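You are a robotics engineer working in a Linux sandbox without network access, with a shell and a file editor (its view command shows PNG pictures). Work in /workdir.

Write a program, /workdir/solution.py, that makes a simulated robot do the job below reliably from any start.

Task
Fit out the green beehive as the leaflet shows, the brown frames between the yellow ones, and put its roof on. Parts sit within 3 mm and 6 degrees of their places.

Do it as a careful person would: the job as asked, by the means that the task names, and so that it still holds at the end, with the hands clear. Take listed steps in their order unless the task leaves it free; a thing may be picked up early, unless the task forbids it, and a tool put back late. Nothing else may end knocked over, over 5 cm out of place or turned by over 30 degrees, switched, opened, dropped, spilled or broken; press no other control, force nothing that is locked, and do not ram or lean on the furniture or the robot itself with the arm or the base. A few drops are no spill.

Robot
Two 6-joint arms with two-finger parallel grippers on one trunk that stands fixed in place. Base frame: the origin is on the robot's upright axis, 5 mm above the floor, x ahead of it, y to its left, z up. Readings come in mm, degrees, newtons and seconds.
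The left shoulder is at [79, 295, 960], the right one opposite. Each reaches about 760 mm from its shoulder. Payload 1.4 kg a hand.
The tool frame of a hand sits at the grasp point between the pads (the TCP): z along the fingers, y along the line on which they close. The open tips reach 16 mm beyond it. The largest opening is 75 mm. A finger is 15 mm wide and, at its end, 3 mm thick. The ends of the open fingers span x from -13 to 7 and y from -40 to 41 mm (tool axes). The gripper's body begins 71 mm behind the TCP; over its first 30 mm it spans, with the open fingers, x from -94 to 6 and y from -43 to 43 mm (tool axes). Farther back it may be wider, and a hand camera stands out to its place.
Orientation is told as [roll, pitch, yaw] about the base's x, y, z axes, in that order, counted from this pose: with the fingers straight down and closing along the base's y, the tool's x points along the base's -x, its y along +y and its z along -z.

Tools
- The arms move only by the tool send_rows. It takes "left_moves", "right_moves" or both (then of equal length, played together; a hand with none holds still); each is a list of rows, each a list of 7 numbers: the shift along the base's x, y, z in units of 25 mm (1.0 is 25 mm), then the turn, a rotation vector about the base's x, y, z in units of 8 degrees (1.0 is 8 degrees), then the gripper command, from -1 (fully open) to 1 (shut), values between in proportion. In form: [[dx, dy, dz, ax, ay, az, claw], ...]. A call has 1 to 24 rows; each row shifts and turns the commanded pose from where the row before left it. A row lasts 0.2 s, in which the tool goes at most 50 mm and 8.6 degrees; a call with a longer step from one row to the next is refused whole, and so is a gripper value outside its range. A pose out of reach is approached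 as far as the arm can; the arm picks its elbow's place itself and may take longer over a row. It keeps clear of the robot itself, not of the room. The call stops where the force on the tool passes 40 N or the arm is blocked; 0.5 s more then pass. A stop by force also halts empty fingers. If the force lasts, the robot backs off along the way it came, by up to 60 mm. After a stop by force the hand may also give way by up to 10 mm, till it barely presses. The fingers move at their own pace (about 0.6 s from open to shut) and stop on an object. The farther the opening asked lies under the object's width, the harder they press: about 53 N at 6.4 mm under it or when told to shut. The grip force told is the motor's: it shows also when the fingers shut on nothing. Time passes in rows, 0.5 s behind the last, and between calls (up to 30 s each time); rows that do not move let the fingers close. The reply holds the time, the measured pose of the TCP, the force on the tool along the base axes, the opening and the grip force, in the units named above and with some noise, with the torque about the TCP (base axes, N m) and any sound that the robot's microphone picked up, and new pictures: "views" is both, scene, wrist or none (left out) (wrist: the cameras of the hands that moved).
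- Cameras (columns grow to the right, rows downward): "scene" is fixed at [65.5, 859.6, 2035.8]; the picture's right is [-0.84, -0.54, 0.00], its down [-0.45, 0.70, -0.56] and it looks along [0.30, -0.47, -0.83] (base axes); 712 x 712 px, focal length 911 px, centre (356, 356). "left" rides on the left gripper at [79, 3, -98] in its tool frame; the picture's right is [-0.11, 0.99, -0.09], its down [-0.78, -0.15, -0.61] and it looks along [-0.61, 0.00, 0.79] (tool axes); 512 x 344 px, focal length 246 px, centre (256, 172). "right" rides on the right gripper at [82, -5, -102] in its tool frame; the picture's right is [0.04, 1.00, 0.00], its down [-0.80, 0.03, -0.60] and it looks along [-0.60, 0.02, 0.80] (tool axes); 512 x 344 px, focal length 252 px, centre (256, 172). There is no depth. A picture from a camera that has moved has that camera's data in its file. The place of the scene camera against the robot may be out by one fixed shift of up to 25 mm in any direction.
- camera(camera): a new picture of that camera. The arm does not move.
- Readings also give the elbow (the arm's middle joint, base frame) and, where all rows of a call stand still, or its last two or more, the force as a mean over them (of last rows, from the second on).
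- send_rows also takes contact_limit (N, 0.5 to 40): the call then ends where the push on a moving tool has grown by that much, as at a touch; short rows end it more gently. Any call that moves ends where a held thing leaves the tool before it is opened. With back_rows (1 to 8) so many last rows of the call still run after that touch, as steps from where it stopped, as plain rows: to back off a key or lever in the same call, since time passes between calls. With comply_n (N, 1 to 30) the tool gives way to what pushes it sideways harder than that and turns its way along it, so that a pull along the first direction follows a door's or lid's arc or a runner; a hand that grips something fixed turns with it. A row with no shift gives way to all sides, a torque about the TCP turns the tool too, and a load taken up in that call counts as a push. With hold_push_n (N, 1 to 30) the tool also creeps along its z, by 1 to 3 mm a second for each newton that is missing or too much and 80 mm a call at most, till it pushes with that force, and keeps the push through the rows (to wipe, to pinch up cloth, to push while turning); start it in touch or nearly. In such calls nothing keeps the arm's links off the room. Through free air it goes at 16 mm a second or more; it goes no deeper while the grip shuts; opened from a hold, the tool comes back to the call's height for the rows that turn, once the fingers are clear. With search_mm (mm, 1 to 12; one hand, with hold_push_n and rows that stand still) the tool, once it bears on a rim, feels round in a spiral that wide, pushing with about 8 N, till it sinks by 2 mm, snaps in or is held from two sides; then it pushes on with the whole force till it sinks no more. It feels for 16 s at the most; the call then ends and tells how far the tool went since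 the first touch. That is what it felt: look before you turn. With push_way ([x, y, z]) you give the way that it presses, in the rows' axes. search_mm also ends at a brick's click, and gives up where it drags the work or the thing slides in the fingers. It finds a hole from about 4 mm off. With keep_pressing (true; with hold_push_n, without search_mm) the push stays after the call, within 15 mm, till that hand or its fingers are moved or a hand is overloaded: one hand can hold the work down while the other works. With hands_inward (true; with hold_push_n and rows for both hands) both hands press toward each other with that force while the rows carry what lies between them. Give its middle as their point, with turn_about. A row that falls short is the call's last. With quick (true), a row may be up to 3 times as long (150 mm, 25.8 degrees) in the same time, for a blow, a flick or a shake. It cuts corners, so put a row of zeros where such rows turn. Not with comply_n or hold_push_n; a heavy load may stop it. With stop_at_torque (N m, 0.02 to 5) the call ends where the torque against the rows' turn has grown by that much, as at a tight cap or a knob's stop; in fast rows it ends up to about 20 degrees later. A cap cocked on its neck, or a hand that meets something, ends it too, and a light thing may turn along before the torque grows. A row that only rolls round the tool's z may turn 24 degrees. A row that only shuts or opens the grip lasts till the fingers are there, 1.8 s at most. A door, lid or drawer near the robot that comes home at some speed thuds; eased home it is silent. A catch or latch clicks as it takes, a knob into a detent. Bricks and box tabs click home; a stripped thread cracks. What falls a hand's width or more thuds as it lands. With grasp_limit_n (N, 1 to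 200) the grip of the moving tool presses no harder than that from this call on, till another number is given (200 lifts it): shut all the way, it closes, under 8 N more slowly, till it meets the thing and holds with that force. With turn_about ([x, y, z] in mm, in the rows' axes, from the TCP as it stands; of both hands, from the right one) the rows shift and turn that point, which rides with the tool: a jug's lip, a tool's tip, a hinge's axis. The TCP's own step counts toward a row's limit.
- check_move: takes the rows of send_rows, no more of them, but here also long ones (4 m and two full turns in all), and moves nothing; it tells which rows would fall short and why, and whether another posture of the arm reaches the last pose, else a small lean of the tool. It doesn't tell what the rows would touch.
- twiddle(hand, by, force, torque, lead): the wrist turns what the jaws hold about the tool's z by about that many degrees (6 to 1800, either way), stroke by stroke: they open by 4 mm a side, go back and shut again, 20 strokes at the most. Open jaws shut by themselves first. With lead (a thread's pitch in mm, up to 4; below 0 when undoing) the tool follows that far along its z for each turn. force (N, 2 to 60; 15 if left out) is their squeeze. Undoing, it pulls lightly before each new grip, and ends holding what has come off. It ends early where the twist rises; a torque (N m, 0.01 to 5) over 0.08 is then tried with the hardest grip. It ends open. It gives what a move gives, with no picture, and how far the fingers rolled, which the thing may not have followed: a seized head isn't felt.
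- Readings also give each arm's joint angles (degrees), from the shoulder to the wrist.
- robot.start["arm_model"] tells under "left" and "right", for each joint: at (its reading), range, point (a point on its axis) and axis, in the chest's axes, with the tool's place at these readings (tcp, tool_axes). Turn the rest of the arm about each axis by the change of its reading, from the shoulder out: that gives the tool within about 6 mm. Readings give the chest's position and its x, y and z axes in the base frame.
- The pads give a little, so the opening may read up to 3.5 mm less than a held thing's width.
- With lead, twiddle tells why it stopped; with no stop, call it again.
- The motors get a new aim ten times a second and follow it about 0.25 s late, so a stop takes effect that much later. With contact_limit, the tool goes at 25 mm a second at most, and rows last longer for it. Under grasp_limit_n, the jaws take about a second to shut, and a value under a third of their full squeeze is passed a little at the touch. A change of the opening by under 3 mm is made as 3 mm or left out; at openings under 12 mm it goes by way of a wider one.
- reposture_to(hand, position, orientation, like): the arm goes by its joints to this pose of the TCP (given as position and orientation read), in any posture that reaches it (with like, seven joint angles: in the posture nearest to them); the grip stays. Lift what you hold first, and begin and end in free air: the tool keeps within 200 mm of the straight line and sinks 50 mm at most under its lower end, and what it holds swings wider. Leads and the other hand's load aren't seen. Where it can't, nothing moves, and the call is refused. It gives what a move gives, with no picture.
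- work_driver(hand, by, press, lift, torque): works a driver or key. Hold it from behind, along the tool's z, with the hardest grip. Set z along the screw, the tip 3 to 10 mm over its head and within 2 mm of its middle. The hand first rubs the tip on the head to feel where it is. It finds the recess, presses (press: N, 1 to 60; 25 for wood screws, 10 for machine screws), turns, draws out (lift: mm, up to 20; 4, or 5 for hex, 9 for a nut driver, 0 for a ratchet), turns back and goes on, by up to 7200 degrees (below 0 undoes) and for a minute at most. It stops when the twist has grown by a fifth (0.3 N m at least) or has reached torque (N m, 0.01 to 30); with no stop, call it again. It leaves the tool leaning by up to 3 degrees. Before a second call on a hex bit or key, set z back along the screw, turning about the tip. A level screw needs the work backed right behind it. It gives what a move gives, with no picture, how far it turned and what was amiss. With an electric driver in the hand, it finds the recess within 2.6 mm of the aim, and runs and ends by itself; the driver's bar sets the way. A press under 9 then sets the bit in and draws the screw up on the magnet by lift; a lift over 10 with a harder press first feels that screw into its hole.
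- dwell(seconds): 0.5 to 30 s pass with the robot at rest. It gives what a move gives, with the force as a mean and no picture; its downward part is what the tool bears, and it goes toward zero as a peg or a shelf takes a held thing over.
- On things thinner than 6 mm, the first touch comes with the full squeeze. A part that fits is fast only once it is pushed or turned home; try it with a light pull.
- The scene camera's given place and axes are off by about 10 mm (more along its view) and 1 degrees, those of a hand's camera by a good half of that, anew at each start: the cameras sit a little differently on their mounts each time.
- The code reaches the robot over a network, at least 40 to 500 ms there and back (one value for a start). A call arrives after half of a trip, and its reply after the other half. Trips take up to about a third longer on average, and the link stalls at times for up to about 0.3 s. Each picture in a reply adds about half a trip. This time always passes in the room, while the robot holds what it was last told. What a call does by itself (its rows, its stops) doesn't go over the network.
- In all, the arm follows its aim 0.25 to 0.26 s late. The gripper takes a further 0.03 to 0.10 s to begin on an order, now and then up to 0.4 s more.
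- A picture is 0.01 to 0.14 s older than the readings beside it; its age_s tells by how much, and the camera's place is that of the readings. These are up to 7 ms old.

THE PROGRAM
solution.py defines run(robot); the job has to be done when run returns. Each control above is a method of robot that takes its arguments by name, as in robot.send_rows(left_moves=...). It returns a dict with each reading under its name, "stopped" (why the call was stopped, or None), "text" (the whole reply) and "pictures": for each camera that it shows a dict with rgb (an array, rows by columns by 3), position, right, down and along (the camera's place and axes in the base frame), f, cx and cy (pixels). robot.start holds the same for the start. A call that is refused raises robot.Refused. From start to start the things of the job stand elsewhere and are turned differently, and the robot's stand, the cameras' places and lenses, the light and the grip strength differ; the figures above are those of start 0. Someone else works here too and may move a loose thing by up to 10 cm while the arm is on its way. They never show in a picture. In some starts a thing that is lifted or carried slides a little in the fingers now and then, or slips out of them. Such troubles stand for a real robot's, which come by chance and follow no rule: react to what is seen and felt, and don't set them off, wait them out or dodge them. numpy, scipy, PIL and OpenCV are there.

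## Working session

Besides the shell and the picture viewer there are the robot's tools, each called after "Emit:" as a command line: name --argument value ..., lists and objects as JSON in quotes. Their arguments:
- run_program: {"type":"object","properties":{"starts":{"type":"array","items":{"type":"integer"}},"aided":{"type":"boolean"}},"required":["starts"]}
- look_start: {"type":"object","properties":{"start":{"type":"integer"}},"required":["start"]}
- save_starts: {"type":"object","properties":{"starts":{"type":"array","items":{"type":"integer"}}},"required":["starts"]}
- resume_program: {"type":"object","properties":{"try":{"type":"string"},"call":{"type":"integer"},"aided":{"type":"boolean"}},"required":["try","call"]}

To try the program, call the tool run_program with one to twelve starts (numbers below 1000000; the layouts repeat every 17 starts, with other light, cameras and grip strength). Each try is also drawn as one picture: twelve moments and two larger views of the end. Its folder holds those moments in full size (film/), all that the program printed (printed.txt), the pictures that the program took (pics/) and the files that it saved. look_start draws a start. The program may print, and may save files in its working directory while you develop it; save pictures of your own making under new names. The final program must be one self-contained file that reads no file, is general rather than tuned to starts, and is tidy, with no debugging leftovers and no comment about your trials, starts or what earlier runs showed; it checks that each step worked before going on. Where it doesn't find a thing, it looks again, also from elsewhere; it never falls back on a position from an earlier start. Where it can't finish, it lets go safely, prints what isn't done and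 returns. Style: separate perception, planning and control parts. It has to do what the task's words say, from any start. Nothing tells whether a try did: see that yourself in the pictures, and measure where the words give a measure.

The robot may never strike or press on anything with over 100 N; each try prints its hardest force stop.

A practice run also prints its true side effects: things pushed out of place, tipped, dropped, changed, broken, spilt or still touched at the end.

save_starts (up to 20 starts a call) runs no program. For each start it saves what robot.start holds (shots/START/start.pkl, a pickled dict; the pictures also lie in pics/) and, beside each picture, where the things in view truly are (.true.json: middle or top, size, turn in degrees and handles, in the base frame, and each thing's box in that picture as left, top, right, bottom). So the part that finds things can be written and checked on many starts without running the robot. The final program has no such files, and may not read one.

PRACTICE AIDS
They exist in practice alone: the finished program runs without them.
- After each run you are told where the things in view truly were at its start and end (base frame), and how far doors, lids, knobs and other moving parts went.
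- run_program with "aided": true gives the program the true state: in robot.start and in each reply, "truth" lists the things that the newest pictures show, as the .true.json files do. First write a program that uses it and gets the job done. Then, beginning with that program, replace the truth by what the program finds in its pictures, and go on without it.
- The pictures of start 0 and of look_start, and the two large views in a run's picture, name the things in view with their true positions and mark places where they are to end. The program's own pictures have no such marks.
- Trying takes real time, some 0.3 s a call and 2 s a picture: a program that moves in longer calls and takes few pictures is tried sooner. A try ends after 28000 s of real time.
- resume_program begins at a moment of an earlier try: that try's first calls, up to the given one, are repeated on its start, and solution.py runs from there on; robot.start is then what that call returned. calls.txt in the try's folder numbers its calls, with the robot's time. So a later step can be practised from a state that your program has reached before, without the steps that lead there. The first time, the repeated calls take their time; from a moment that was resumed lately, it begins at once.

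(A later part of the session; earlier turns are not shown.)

```bash
cd /workdir; wc -l src/*.py; cat src/h_job.py
```

```text
   205 src/a_geometry.py
   222 src/b_shapes.py
   332 src/c_belief.py
   776 src/d_vision.py
   609 src/e_planning.py
   407 src/g_control.py
   383 src/h_job.py
  2934 total


# ======================================================================================================
# The job
# ======================================================================================================

# Postures of the left arm; those of the right arm are their mirror images.
REST = np.array([45, 0, 100, 78, 0, 0]) * DEG
SURVEY = np.array([(38, 10, 90, 78, 0, 10), (8, 10, 90, 78, 0, -6), (-24, 10, 90, 84, 0, 0), (-42, 26, 66, 80, 6, 0),
                   (-14, 38, 52, 70, -8, -8), (-12, 38, 50, 80, -10, 70), (14, 38, 52, 70, 8, 8),
                   (24, 38, 50, 80, 12, -70), (-14, 38, 50, 80, 12, -60)]) * DEG


def mirrored(joints, arm):
    side = SIDES[arm.hand]
    return joints * (side, 1, 1, 1, side, side)


def trace(*args):
    pass


class Job:
    """Goes through the leaflet's steps."""

    ATTEMPTS = 8

    def __init__(self, robot):
        self.world = world = World()
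        self.hands = {arm: Hand(robot, world, arm) for arm in world.arms.values()}
        self.eyes, self.planner = Eyes(robot, world), Planner(world)
        self.seated, self.attempts = {}, dict.fromkeys(SEATS, 0)
        self.obscure = set()  # things that the cameras make out neither where they should be nor elsewhere

    def run(self):
        with suppress(Setback):
            self.survey()
        self.planner.first_poses = {thing: thing.pose for thing in self.world.known() if thing.parent is None}
        order = self.planner.order()
        while seats := [seat for seat in order if seat not in self.seated]:
            if self.attempts[seats[0]] == self.ATTEMPTS:
                print('Not done:', ', '.join(seat.part for seat in seats))
                break
            self.attempt(seats[0])
        self.clear_hands()

    def attempt(self, seat):
        self.attempts[seat] += 1
        try:
            self.take_stock(seat)
            self.fit(seat)
        except Setback as setback:
            print(f'Setback: {setback}.')
            trace('SETBACK', setback)
        for arm, hand in self.hands.items():
            part = self.world.held_by(arm)
            if part and hand.gap < 1.2:
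                hand.servo.bear(0)
                self.world.let_fall(part)
                part.misses += 1
        with suppress(Setback):
            if seat.ends_stage and seat in self.seated:
                self.inspect()
            self.review()

    def clear_hands(self):
        for arm in sorted(self.hands, key=lambda arm: not self.world.held_by(arm)) * 3:
            with suppress(Setback):
                self.free_hand(arm)
        for arm in list(self.hands) * 2:
            with suppress(Setback):
                self.park(arm)

    # ---- looking

    def survey(self):
        inventory, pictures = Inventory(self.eyes), []
        for round_number, least_share in enumerate((FAIR, 0.58, 0.53)):
            shots = [shot for hand in self.hands.values() for shot in self.tour(hand, again=round_number > 0)]
            pictures += [self.eyes.develop(shot) for shot in shots + [self.eyes.shoot('scene')]]
            inventory.complete(pictures, least_share)
            trace('survey', list(inventory.missing()))
            if not any(inventory.missing()):
                return

    def tour(self, hand, again):
        """Pictures from high above the table. The first ones, with open fingers, tell how the camera sits."""
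        arm, shots = hand.arm, []
        changes = again * self.planner.random.uniform(-1, 1, SURVEY.shape) * (12, 0, 0, 6, 8, 35) * DEG
        for joints in mirrored(SURVEY + changes, arm):
            if len(shots) == 4 and not again:
                arm.camera_mount = find_camera_mount(shots, arm.camera_mount)
                hand.set_gap(4)
            hand.swing([joints])
            shots.append(self.eyes.shoot(arm.hand))
        hand.swing([mirrored(REST, arm)])
        return shots

    def candidates(self, seat):
        parts = [part for part in self.world.named(seat.part) if part not in self.seated.values()]
        return [part for part in parts if part.parent in self.hands] or parts

    def is_amiss(self, thing, times=1):
        return thing.misses >= times and thing not in self.obscure

    def take_stock(self, seat):
        """Finds out what has become of the things that a step needs."""
        for arm in self.hands:
            if self.world.held_by(arm) not in self.candidates(seat):
                self.free_hand(arm)
        for part in [self.world[seat.host]] + self.candidates(seat):
            if not part.known:
                raise Setback(f'the {part.name} was not found')
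            for thing in reversed(part.stack):
                if self.is_amiss(thing) and not self.seek(thing):
                    if thing is part and thing.parent not in self.hands and thing not in self.seated.values():
                        raise Setback(f'the {thing.name} is lost')
                    self.obscure.add(thing)

    def inspect(self):
        """Looks the hive over from several sides, before the next part covers those in it."""
        spot = carry(self.world['hive'].pose, np.array([[0, FRONT / 2, RIM]]))[0]
        for part in self.eyes.doubtful(self.seated.values(), self.views(self.arms_for(spot)[0], spot)):
            part.misses = 2

    def review(self):
        """Looks closely at the fitted parts that seem out of place. Those that are have to be fitted again."""
        if any(part and not HANDLING[part.name].stands for part in map(self.world.held_by, self.hands)):
            return
        for seat, part in list(self.seated.items()):
            if self.is_amiss(part, 2) or not seat.holds(part, self.world):
                if not self.seek(part):
                    print(f'The {part.name} cannot be made out in its place, nor elsewhere.')
                    self.obscure.add(part)
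                trace('seated', part, seat, self.world)
                if not seat.holds(part, self.world):
                    print(f'Setback: the {part.name} does not sit right.')
                    trace('SETBACK', f'the {part.name} does not sit right')
                    del self.seated[seat]

    def arms_for(self, spot):
        return sorted(self.hands, key=lambda arm: (bool(self.world.held_by(arm)), length(spot - arm.foot.pose[:3, 3])))

    def views(self, arm, spot, alone=True):
        pictures = []
        if alone:
            self.park(self.world.other(arm))
        for joints in self.planner.viewpoints(arm, spot):
            with suppress(Setback):
                self.travel(arm, joints)
                pictures.append(self.eyes.picture(arm.hand))
        return pictures

    def seek(self, thing):
        """Looks from several sides for a thing that may not be where it was. Returns whether it was found."""
        seat = next((seat for seat, part in self.seated.items() if part is thing), None)
        loose, pictures = thing.parent not in self.hands, []
        for arm in [arm for arm in self.arms_for(thing.middle) if arm is not thing.parent]:
            pictures += self.views(arm, thing.middle, loose)
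            support = self.eyes.examine(thing, pictures, seat)
            found = support.share > FAIR or seat and not support.under(FAIR) \
                or loose and self.eyes.search(thing, pictures + [self.eyes.picture('scene')], 60 * len(pictures) + 20)
            trace('sought', thing.name, f'{support.share:.2f}/{support.expected:.0f}', found, thing.middle.round())
            if found:
                thing.misses = 0
                return True
        return False

    def confirm(self, arms, *things):
        """Looks with the arms' cameras and makes sure that the things are about where they were."""
        places = {each: each.middle for thing in things for each in thing.stack}
        self.eyes.look(arms, list(places))
        for thing in things:
            if self.is_amiss(thing) or length(thing.middle - places[thing]) > 20:
                raise Setback(f'the {thing.name} is not where it was')

    # ---- moving

    def way(self, arm, joints):
        load = self.world.held_by(arm)
        room = Room(self.world, arm, arm.posture.gap, load and (load, load.local_pose), in_transit=True)
        for margin in (24, 15, 8) * bool(np.isfinite(joints).all()):
            corners = find_path(room, arm.posture.joints, joints, self.planner.random, margin)
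            if corners:
                return corners
        raise Setback(f'no free way for the {arm.hand} arm')

    def travel(self, arm, joints):
        self.hands[arm].swing(self.way(arm, joints)[1:])

    def approach(self, arm, tool):
        """Travels to a tool pose, with a stop short of it to see whether the table is still as it was."""
        goal = arm.joints_for(tool)
        self.eyes.check_table()
        corners = short_of_end(self.way(arm, goal), 110)
        if len(corners) > 1:
            places = {thing: thing.middle for thing in self.world.known() if thing.parent is None}
            self.hands[arm].swing(corners[1:])
            self.eyes.look([arm])
            self.eyes.check_table()
            for thing, place in places.items():
                if length(thing.middle - place) > 20:
                    raise Setback(f'the {thing.name} has been moved')
        self.travel(arm, goal)

    def park(self, arm):
        if length(arm.posture.joints - mirrored(REST, arm)) > 5 * DEG:
            self.travel(arm, mirrored(REST, arm))

    # ---- handling

    def fit(self, seat):
        parts = self.candidates(seat)
        self.keep_hive_in_reach()
        for _ in range(5):
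            move = self.planner.next_move(parts, seat) or self.making_room(parts[0], seat)
            if move is None:
                break
            self.carry_out(move)
            if move.seat:
                return
            parts = [move.part] if move.part in parts else parts
        raise Setback(f'no way to bring the {seat.part} to its place')

    def keep_hive_in_reach(self):
        """Of all parts the roof needs the most reach, and the hive can be hauled only while it is open."""
        hive, roof = self.world['hive'], self.world['roof']
        rating = partial(self.planner.placing_cost, roof, SEATS[-1])
        if roof.known and not any(map(self.world.held_by, self.hands)) and rating() > 4:
            move = self.planner.haul([hive], rating)
            if move:
                self.carry_out(move)

    def making_room(self, part, seat):
        """A Move that hauls something nearer or out of the way, or None."""
        if part.parent in self.hands:
            return self.planner.put_away(part) if HANDLING[part.name].stands else None
        rating, spot = max((partial(self.planner.picking_cost, part), part.middle),
                           (partial(self.planner.placing_cost, part, seat), seat.pose(self.world)[:3, 3]),
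                           key=lambda pair: pair[0]())
        things = sorted((thing for thing in self.world.known() if thing.parent is None),
                        key=lambda thing: length(thing.middle - spot) - thing.shape.radius)
        return self.planner.haul(things[:3], rating)

    def carry_out(self, move):
        part, arm = move.part, move.grip.arm
        trace('move', move)
        try:
            self.park(self.world.other(arm))
            if move.hauled:
                return self.haul(part, move)
            if part.parent is not arm:
                self.pick(part, move)
            deliver = self.insert if move.seat else self.hand_over if move.taker else self.set_down
            return deliver(part, move)
        except Setback:
            self.planner.failures.append(move)
            raise

    def free_hand(self, arm):
        part = self.world.held_by(arm)
        if part:
            self.carry_out(self.planner.put_away(part))

    def take_hold(self, part, grip, rising):
        arm, hand = grip.arm, self.hands[grip.arm]
        gap = self.planner.opening(grip, part)
        pads = PAD_MIDDLE + grid((-8, 8), (-grip.width / 2, grip.width / 2), [0])
        hand.set_gap(gap)
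        self.approach(arm, backed_off(part.pose @ grip.tool, 45 if rising else 70, rising))
        self.confirm([arm], part)
        for distance, slack in ((22, (3, 0.2 * (gap - grip.width), 5)), (0, (1.3, 0.8, 1.5))):
            hand.glide(backed_off(part.pose @ grip.tool, distance, rising))
            self.confirm([arm], part)
            tool = backed_off(part.pose @ grip.tool, distance, rising)
            hand.settle(tool, pads, tool[:3, :3].T / np.c_[slack].T)
        trace('before grasp', part, grip)
        hand.set_gap(0)
        if abs(hand.gap - grip.width + 1) > 4 or hand.gap < 1.2:
            hand.set_gap(gap)
            hand.glide(backed_off(arm.pose, 45, rising))
            raise Setback(f'the {part.name} is not between the fingers')
        # The pads bring the part to their middle and turn it parallel to themselves.
        slid = twist_of(inverse(arm.pose) @ part.pose @ grip.tool) * (1, 0, 1, 0, 1, 0)
        part.put(arm.pose @ moved(slid) @ inverse(grip.tool), (1, 0.5, 1, 1, 1.5, 1), arm, arm.pose)
        hand.servo.bear(HANDLING[part.name].weight, carry(part.local_pose, part.shape.core[None])[0])

    def let_go(self, arm, part, host, rising=1):
        hand = self.hands[arm]
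        gap = self.planner.opening(Grip(arm, inverse(part.pose) @ arm.pose, hand.gap), part)
        hand.servo.bear(0)
        hand.relax()
        hand.set_gap(gap)
        if part.parent is arm:
            part.put(part.pose, (1, 1, 1.5, 1, 1, 1), host, placed(part.middle))
        hand.glide(backed_off(arm.pose, 45 if rising else 70, rising))

    def pick(self, part, move):
        """Takes hold of a part and lifts it, unless it only needs pushing home."""
        arm, lift, hosts = move.grip.arm, self.planner.lift(part), part.stack[1:]
        self.take_hold(part, move.grip, 1)
        if not (move.seat and move.seat.has_taken(part, self.world)):
            pull_out(self.hands[arm], part, lift, Z if 'slide' in part.name else None)
        for thing in hosts + [part]:
            thing.stir(1.5)
        self.confirm([arm], part)
        trace('lifted', part, move.grip)

    def haul(self, thing, move):
        arm = move.grip.arm
        self.take_hold(thing, move.grip, 1)
        del self.planner.first_poses[thing]
        try:
            self.hands[arm].tug(move.pose @ inverse(thing.local_pose))
        finally:
            self.let_go(arm, thing, None)
            thing.put(moved(twist_of(thing.pose) * (1, 1, 0, 0, 0, 1)), (4, 4, 0, 0, 0, 3))
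        self.confirm([arm], thing)
        trace('hauled', (twist_of(inverse(move.pose) @ thing.pose) / np.repeat((1, DEG), 3)).round(1))

    def bring(self, part, pose):
        self.approach(part.parent, pose @ inverse(part.local_pose))
        part.stir(1)

    def post_lookout(self, move):
        """Brings the idle arm's camera to where it can watch. Returns that arm in a list, or an empty list."""
        idle, joints = self.world.other(move.grip.arm), self.planner.lookout(move)
        trace('lookout', joints is not None and (joints / DEG).round())
        if joints is not None:
            with suppress(Setback):
                self.hands[idle].set_gap(4)
                self.travel(idle, joints)
                return [idle]
        return []

    def insert(self, part, move):
        world, arm, seat, host = self.world, part.parent, move.seat, self.world[move.seat.host]
        if not seat.has_taken(part, world):
            self.bring(part, placed(seat.exit(world)) @ move.pose)
            self.eyes.look([arm], [part] + host.stack)
        watchers = [arm] + self.post_lookout(move)

        def watch():
            part.stir(0.3)
            for thing in host.stack:
                thing.stir(0.2 if thing.parent else 0.6)
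            self.confirm(watchers, part, host.stack[-1])

        insertion = Insertion(self.hands[arm], part, seat, watch)
        watch()
        try:
            insertion.run()
        except Setback:
            # Pulling a tight part out again would lift its host.
            if not (seat.tight and seat.has_taken(part, world)):
                insertion.withdraw()
                raise
        self.let_go(arm, part, host)
        host.stack[-1].stir(0.6)
        part.misses = 2 * self.eyes.examine(part, [self.eyes.picture(each.hand) for each in watchers], seat).under(FAIR)
        trace('seated', part, seat, world)
        self.seated[seat] = part

    def set_down(self, part, move):
        arm = part.parent
        self.bring(part, placed(Planner.SET_DOWN) @ move.pose)
        self.eyes.look([arm], [part])
        self.hands[arm].glide(placed(-2.5 * Z) @ move.pose @ inverse(part.local_pose), free=False)
        self.let_go(arm, part, None)
        self.confirm([arm], part)

    def hand_over(self, part, move):
        giver = part.parent
        self.bring(part, move.pose)
        self.confirm([giver], part)
        self.take_hold(part, move.taker, 0)
        self.let_go(giver, part, None, 0)
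        part.stir(1.5)
        self.confirm([move.taker.arm], part)


def run(robot):
    Job(robot).run()
```

```bash
cd /workdir; cat src/g_control.py
```

```text
# ======================================================================================================
# Control
# ======================================================================================================

ROW_UNITS = np.array([25.0] * 3 + [8 * DEG] * 3)
MOST_ROWS = 24


class Setback(Exception):
    """Something did not go as planned, so the step has to be looked at anew."""


class Servo:
    """Learns where the soft, rubbing joints of an arm come to rest against their command."""

    STIFFNESS = np.array([80, 80, 80, 10, 10, 10])  # N m for a radian
    FRICTION = np.array([0.35, 0.19, 0.19, 0.086, 0.089, 0.074])  # N m
    LOAD_FRICTION = np.array([0.1, 0.1, 0.1, 0.03, 0.03, 0.03])
    JERK = np.array([0.06, 0.1, 0.09, 0.16, 0.12, 0.12]) * DEG
    AIMING_ERROR = 0.7
    DRIFT = np.diag([1, 1, 1, 0.15 * DEG, 0.15 * DEG, 0.15 * DEG]) ** 2

    def __init__(self):
        self.belief = Belief()
        self.friction = self.belief.add(np.full(6, 0.08), 1)
        self.sag = self.belief.add(np.full(6, 0.06 * DEG), np.array([0, 0.13, 0.1, 0, 0, 0]) * DEG)
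        self.drift = self.belief.add(np.zeros(6))
        self.weight = self.belief.add([0])
        self.load_middle = np.zeros(3)

    def bear(self, weight, middle=(0, 0, 0)):
        self.belief.fade(self.weight, 0, (0.25 * weight) ** 2)
        self.belief.mean[self.weight], self.load_middle = weight, np.asarray(middle, float)

    def let_drift(self, amount):
        """The robot's aim wanders off the sum of the rows, here by about so many mm."""
        self.belief.fade(self.drift, 1, self.DRIFT * amount ** 2)

    @staticmethod
    def _turns_for_tool(frames):
        """In columns: the turns of the joints that shift the tool along each axis, and turn it about each."""
        return np.linalg.pinv(joint_twists(placed(-frames[6, :3, 3]) @ frames).T)

    @classmethod
    def scatter(cls, joints):
        """In columns: the chance errors with which a move ends, as turns of the joints."""
        return np.c_[np.diag(cls.JERK), cls.AIMING_ERROR * cls._turns_for_tool(link_frames(joints))[:, :3]]

    def _slopes(self, joints, ways):
        frames = link_frames(joints)
        levers = joint_twists(frames) @ np.r_[-Z, np.cross(Z, carry(frames[6], self.load_middle[None])[0])] / 1e3
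        loads = np.abs(gravity_torques(frames) + levers * self.belief.mean[self.weight])
        lags = ways * (self.FRICTION + self.LOAD_FRICTION * loads) / self.STIFFNESS
        return np.c_[-np.diag(lags), np.eye(6), self._turns_for_tool(frames), levers / self.STIFFNESS]

    def aim(self, joints, ways, push):
        """The command that brings the joints, turning in these ways, to these angles and pushes the load down."""
        slopes = self._slopes(joints, ways)
        return joints - slopes @ self.belief.mean + slopes[:, self.weight] @ [push]

    def learn(self, joints, aim, ways):
        """Takes in where the joints that have turned in these ways through free air have come to rest."""
        belief, went = self.belief, ways != 0
        slopes, scatter = self._slopes(joints, ways)[went], self.scatter(joints)[went]
        misses, noise = (joints - aim)[went] - slopes @ belief.mean, scatter @ scatter.T
        surprise = misses @ np.linalg.solve(slopes @ belief.cov @ slopes.T + noise, misses)
        belief.observe(slopes, misses, noise * max(1, (6 + surprise) / (6 + went.sum())))


def squares(matrices):
    return (matrices ** 2).sum((1, 2))


def eased(shares):
    return shares ** 2 * (3 - 2 * shares)


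def paced(corners):
    """One set of joint angles for each row along a way, slow near its corners."""
    rows = []
    for first, last in zip(corners, corners[1:]):
        tools = link_frames(np.linspace(first, last, 9))[:, 6]
        steps = twist_of(inverse(tools[:-1]) @ tools[1:])
        count = 8 * max(length(steps[:, :3]).max() / 28, length(steps[:, 3:]).max() / (5 * DEG))
        shares = np.linspace(0, 1, 3 + int(max(count, np.abs(last - first).max() / (6 * DEG))))[1:, None]
        rows += list(first + (last - first) * eased(shares))
    return np.array(rows)


class Hand:
    """Moves one arm and its gripper, and keeps the world's postures up to date."""

    ALLOWED_TURN = 1.2 * DEG

    def __init__(self, robot, world, arm):
        self.robot, self.world, self.arm, self.name = robot, world, arm, arm.hand
        self.servo = Servo()
        self.command, self.claw = read_tool(robot.start, self.name), -1.0
        arm.take_posture(Posture(read_joints(robot.start, self.name), FULL_GAP))
        arm.trust_reading()
        arm.camera_mount = inverse(placed(SHOULDERS[self.name]) @ self.command) \
            @ read_camera(robot.start['pictures'][self.name])

    @property
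    def joints(self):
        return self.arm.posture.joints

    @property
    def gap(self):
        return self.arm.posture.gap

    def _read(self, reply):
        for name, arm in self.world.arms.items():
            joints = read_joints(reply, name)
            play = np.clip(arm.posture.play - (joints[0] - arm.posture.joints[0]) / arm.PLAY, -1, 1)
            strain = Servo.STIFFNESS * np.nan_to_num(joints - solve_joints(self.command)) * (not reply['stopped'])
            arm.take_posture(Posture(joints, reply[name + '_finger_gap'], play,
                                     strain if arm is self.arm else arm.posture.strain))

    def _rows(self, aims):
        poses = [self.command]
        for pose in link_frames(np.clip(aims, JOINT_LOW - 4 * DEG * (np.arange(6) == 2), JOINT_HIGH))[:, 6]:
            step = twist_of(inverse(poses[-1]) @ pose) / ROW_UNITS
            poses += list(between(poses[-1], pose, 2 + int(max(length(step[:3]) / 1.9, length(step[3:]))))[1:])
        poses = np.array(poses)
        turns = Rotation.from_matrix(poses[1:, :3, :3] @ poses[:-1, :3, :3].swapaxes(1, 2)).as_rotvec()
        steps = np.c_[np.diff(poses[:, :3, 3], axis=0), turns] / ROW_UNITS
        return np.c_[steps, np.full(len(steps), self.claw)], poses[1:]

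    def _send(self, aims):
        rows, poses = self._rows(np.vstack([aims, aims[-1]]))
        self.servo.let_drift(np.hypot(0.1, 0.004 * np.linalg.norm(rows[:, :3] * ROW_UNITS[:3])))
        for some in np.array_split(np.arange(len(rows)), -(-len(rows) // MOST_ROWS)):
            reply = self.robot.send_rows(**{self.name + '_moves': rows[some].tolist()})
            self.command = moved(twist_of(poses[some[-1]]))
            self._read(reply)
            if reply['stopped'] or any('out of reach' in key for key in reply):
                self._start_afresh(reply)
                raise Setback(f"the {self.name} arm was stopped: {reply['stopped'] or 'out of reach'}")

    def _start_afresh(self, reply):
        """After a stop the robot's commanded pose is unknown, so it is set to where the tool is."""
        self.command = read_tool(reply, self.name)
        self.servo.let_drift(2)
        with suppress(self.robot.Refused):
            self._read(self.robot.reposture_to(hand=self.name, position=reply[self.name + '_position'],
                                               orientation=reply[self.name + '_orientation']))

    def follow(self, path, free=False, urge=0.0, pushes=0.0):
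        """Goes through rows of joint angles, through `free` air or not.

        Each joint is led ahead by what its friction, give and play take; a sudden step needs less of that.
        """
        if not np.isfinite(path).all():
            raise Setback(f'the {self.name} arm does not reach')
        before, lead = self.joints, 1 if len(path) > 1 else 0.85
        aims, ways, marks, last_turns = [], np.zeros(6), before, before
        for joints, push in zip(path, np.broadcast_to(pushes, len(path))):
            going = np.abs(joints - marks) > 0.7 * Servo.JERK
            last_turns = np.where(going & ((joints - marks) * ways < 0), marks, last_turns)
            ways, marks = np.where(going, np.sign(joints - marks), ways), np.where(going, joints, marks)
            aim = self.servo.aim(joints, lead * ways, push)
            aim += self.arm.GIVE * (self.arm.posture.strain - Servo.STIFFNESS * (joints - aim))
            aim[0] += abs(ways[0]) * (ways[0] + self.arm.posture.play) * self.arm.PLAY
            aims.append(aim + ways * urge)
        self._send(np.array(aims))
        if free:
            went = self.joints - last_turns
            sure = np.abs(went) > np.where(last_turns == before, 0.5 * Servo.JERK, 0.8 * DEG)
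            self.servo.learn(self.joints, aims[-1], lead * np.where(sure, np.sign(went), ways * (last_turns == before)))

    def swing(self, corners):
        """Goes through free air by way of some postures."""
        self.follow(paced([self.joints, *corners]), free=True)

    def glide(self, tool, free=True):
        """Goes straight to a tool pose."""
        step = twist_of(inverse(self.arm.pose) @ tool)
        count = 4 + int(max(length(step[:3]) / 9, length(step[3:]) / (3 * DEG)))
        self.follow(self.arm.joints_for(self.arm.pose @ moved(step * eased(np.linspace(0, 1, count)[1:, None]))), free)

    def wriggle(self, tool, sway, push=0.0):
        """Goes to a tool pose, swaying by a twist so that a held part does not wedge. A push swells and fades."""
        shares = np.linspace(0, 1, MOST_ROWS)[1:]
        twists = np.outer(shares, twist_of(inverse(self.arm.pose) @ tool)) + np.outer(np.sin(8 * np.pi * shares), sway)
        self.follow(self.arm.joints_for(self.arm.pose @ moved(twists)),
                    pushes=push * np.interp(shares, (0, 0.5, 0.75, 0.95), (0, 1, 1, 0)))

    def tug(self, tool):
        """Goes to a tool pose against a drag, by leading the joints ever farther ahead."""
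        goal = ahead = self.arm.joints_for(tool)
        for _ in range(4):
            self.follow(np.linspace(self.joints, ahead, 12)[1:])
            if length((self.arm.pose - tool)[:3, 3]) < 6:
                return
            ahead = ahead + 0.7 * (goal - self.joints)

    def settle(self, tool, points, gauge, nudges=5):
        """Nudges the tool till the points that ride on it are near enough to where `tool` has them.

        The rows of `gauge` turn a miss into shares of what is allowed. Joints move in jerks, so each
        nudge moves as few as will do.
        """
        choices, urge = grid(*[(0, 1)] * 6)[:, None], np.zeros(6)
        for _ in range(nudges):
            before, pose = self.joints, self.arm.pose
            spots, axes = carry(pose, points), joint_twists(self.arm.frames(before))[:, 3:]
            misses = np.r_[((carry(tool, points) - spots) @ gauge.T).ravel(),
                           twist_of(tool @ inverse(pose))[3:] / self.ALLOWED_TURN][:, None]
            slopes = np.c_[(self.arm.velocities(spots) @ gauge.T).reshape(6, -1), axes / self.ALLOWED_TURN].T * choices
            normal = slopes.swapaxes(1, 2) @ slopes
            turns = np.linalg.solve(normal + 1e-4 * np.trace(normal[-1]) * np.eye(6), slopes.swapaxes(1, 2) @ misses)
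            left = squares(slopes @ turns - misses) + 0.3 * squares(slopes @ Servo.scatter(before))
            if np.abs(misses).max() < 1 or left.min() > 0.85 * left[0]:
                return
            turn = turns[left.argmin(), :, 0]
            self.follow((before + np.sign(turn) * np.maximum(np.abs(turn), 0.8 * Servo.JERK))[None], True, urge)
            trace('nudge', self, before, turn, urge, np.abs(misses).max())
            stuck = np.abs(self.joints - before) < 0.3 * np.abs(turn)
            urge = np.where(stuck, urge + 0.6 * Servo.JERK, 0)

    def relax(self):
        """Stops pressing on whatever the hand touches."""
        self.follow(self.joints[None])

    def set_gap(self, gap):
        self.claw = float(np.clip(1 - 2 * gap / FULL_GAP, -1, 1))
        self.follow(np.tile(self.joints, (4, 1)))


def sway_of(part, axis):
    """The twist of the tool that turns a held part a little about one of its own axes."""
    return adjoint(part.local_pose) @ np.r_[0, 0, 0, axis * min(2.5 * DEG, 2 / part.shape.radius)]


def pull_out(hand, part, way, sway_axis):
    tool = placed(way) @ hand.arm.pose
    if sway_axis is None:
        hand.glide(tool)
    else:
        hand.wriggle(tool, sway_of(part, sway_axis))


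class Insertion:
    """Brings a held part straight into its seat. Before each gate it lines the part up without touching.

    Offsets are told from the seat, along the two axes across the way in and along the way out.
    """

    STROKE, STEP = 6.0, 32.0

    def __init__(self, hand, part, seat, watch):
        self.hand, self.part, self.seat, self.watch = hand, part, seat, watch
        self.own_axes = np.array([X, np.cross(seat.way_out, X), seat.way_out])
        self.random = np.random.default_rng()

    @property
    def goal(self):
        return self.seat.pose_for(self.part, self.hand.world)

    @property
    def axes(self):
        return self.own_axes @ self.seat.pose(self.hand.world)[:3, :3].T

    def offsets(self, points):
        return (carry(self.part.pose, points) - carry(self.goal, points)) @ self.axes.T

    def tool(self, left, aside=(0, 0)):
        return placed(np.r_[aside, left] @ self.axes) @ self.goal @ inverse(self.part.local_pose)

    def section(self, gate):
        """The corners, on the part, of the section that enters the gate."""
        heights = self.part.corners @ self.own_axes[2]
        return self.part.corners[heights < heights.mean()] + gate.depth * self.part.scale * self.own_axes[2]

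    def run(self):
        if not self.seat.has_taken(self.part, self.hand.world):
            for gate in self.seat.gates:
                self._enter(gate)
        if not self._go_home():
            raise Setback(f'the {self.part.name} does not go home')
        if min(self.seat.gates[-1].play) > 2:
            self._centre()

    def withdraw(self):
        way_out = self.seat.exit(self.hand.world)
        done = self.offsets(self.part.corners)[:, 2].min()
        pull_out(self.hand, self.part, unit(way_out) * max(length(way_out) - done, 0),
                 self.own_axes[1] if self.seat.guided else None)

    def _look(self):
        """A part that seems askew is not turned straight here, where it would take its neighbours along."""
        self.watch()
        if not self.seat.tight and length(twist_of(inverse(self.goal) @ self.part.pose)[3:]) > 5 * DEG:
            raise Setback(f'the {self.part.name} hangs askew')

    def _push(self, force):
        """A tight part is only twisted, since tipping would prise it out."""
        if self.seat.tight:
            way = -(self.offsets(self.part.corners).mean(0) + 2.5 * Z) @ self.axes
            self.hand.wriggle(placed(way) @ self.hand.arm.pose, sway_of(self.part, self.own_axes[2]), force)
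        else:
            self.hand.wriggle(self.tool(-2.5), sway_of(self.part, self.own_axes[1]), force)

    def _go_home(self):
        """Whether the part gets home. The push grows as far as the seat bears it, unless it shoves the hive along."""
        hive = self.hand.world['hive']
        place = hive.middle
        for force in [None] * (not self.seat.guided and not self.seat.tight) + list(self.seat.pushes):
            if force is None:
                self._advance(-1.5)
            else:
                self._push(force)
            self._look()
            trace(f'home {force}', self, self.part.corners)
            left = self.offsets(self.part.corners)[:, 2]
            if left.mean() + left.min() < 2.6:
                return True
            if length(hive.middle - place) > 8:
                break
        return False

    def _centre(self):
        """Brings a part with much play to the middle of its seat."""
        corners = self.part.corners
        for _ in range(3):
            if length(self.offsets(corners).mean(0) / (1.5, 1.5, 3)) < 1:
                return
            self.hand.settle(self.tool(0.5), carry(self.part.local_pose, corners), self.axes / [[0.9], [0.9], [1.5]])
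            self._look()
            trace('centred', self, corners)

    def _advance(self, left, aside=(0, 0)):
        start = self.offsets(self.part.corners)[:, 2].mean()
        for stop in np.linspace(start, left, 2 + int(max(start - left, 0) / self.STEP))[1:]:
            self.hand.glide(self.tool(stop, aside), free=stop > 0)
            if length(self.offsets(self.part.corners).mean(0) - (*aside, max(stop, 0))) > 9:
                trace('caught', self, self.part.corners)
                raise Setback(f'the {self.part.name} catches on something')

    def _enter(self, gate):
        """Each stroke that fails tells where the gate is less likely to be, and how strokes veer."""
        distance, section = gate.distance * self.part.scale, self.section(gate)
        hover, veers = 4 + 0.012 * length(np.ptp(section, axis=0)), [(0, 0)]
        places = self.random.standard_t(2, (300, 2)).clip(-6, 6) * 0.5 * min(gate.play)
        places, odds = np.vstack([(0, 0), places, -places]) + (0, gate.porch), np.ones(601)

        def fitting(aims):
            return np.exp(-(((places - aims) / gate.play) ** 4).sum(-1))

        for _ in range(9):
            aim = places[(fitting(places[:, None]) @ odds - length(places - places[0])).argmax()] - np.mean(veers, 0)
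            self._advance(distance + hover, aim)
            self._look()
            trace(f'hover {distance:.1f} aim {aim.round(1)}', self, section)
            stroke, aim = self._line_up(section, np.r_[aim, distance], hover, gate.play)
            trace(f'lined {aim.round(1)}', self, section)
            self._thrust(stroke, section, distance - 3)
            self._look()
            trace('stroke', self, section)
            landed = self.offsets(section)[:, :2].mean(0)
            astray = (np.abs(landed - places[0]) - gate.play).max()
            if self.seat.tight and astray < 0.9:  # it may be stuck in the very mouth of its hole
                self._go_home()
            offsets = self.offsets(section)
            if offsets[:, 2].max() < distance - 1.8 and astray < 2.5:
                if gate.porch:
                    self.hand.glide(self.tool(offsets[:, 2].mean() - 1, (0, -2)), free=False)
                    trace('lowered', self, section)
                return
            veers.append(np.clip(landed - aim, -3, 3) / 2)
            odds *= 1 - 0.65 * fitting(aim + veers[-1])
        raise Setback(f'the {self.part.name} does not go in')

    def _thrust(self, stroke, section, enough):
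        """Turns the joints by the stroke, and once more with some urge if friction has left them short."""
        goal = self.hand.joints + stroke
        for urge in (0, 3 * Servo.JERK):
            rest = (goal - self.hand.joints) * (stroke != 0)
            self.hand.follow(self.hand.joints + np.linspace(0, rest, 4)[1:], urge=urge)
            if self.offsets(section)[:, 2].max() < enough:
                return

    def _line_up(self, section, entry, hover, play):
        """Returns the turn of the joints that takes the section through the gate, and where it will enter."""
        turn, drift = self._plain_stroke(carry(self.part.pose, section))
        across = np.c_[np.eye(2), drift]
        gauge = np.vstack([across / (0.4 * np.c_[play].T + 0.1), Z / 2.5]) @ self.axes
        self.hand.settle(self.tool(entry[2] + hover, entry[:2] - hover * drift),
                         carry(self.part.local_pose, section), gauge, 9)
        offset = self.offsets(section).mean(0) - entry * Z
        return turn * (offset[2] + self.STROKE), across @ offset

    def _plain_stroke(self, spots):
        """The turn of as few joints as will move the spots a mm inward, and how far they drift meanwhile."""
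        choices = grid(*[(0, 1)] * 6)[1:, None]
        motions = self.hand.arm.velocities(spots) @ self.axes.T
        common = motions.mean(1)
        slopes = np.c_[common, 3 * (motions - common[:, None]).reshape(6, -1)].T * choices
        wanted = np.r_[-Z, np.zeros(spots.size)][:, None]
        turns = np.linalg.solve(slopes.swapaxes(1, 2) @ slopes + 250 * np.eye(6), slopes.swapaxes(1, 2) @ wanted)
        stray = slopes[:, :2] @ Servo.scatter(self.hand.joints)
        turn = turns[(12 * squares(slopes @ turns - wanted) + squares(stray) + 0.5 * squares(choices)).argmin(), :, 0]
        motion = turn @ common
        return turn / -motion[2], motion[:2] / -motion[2]
```

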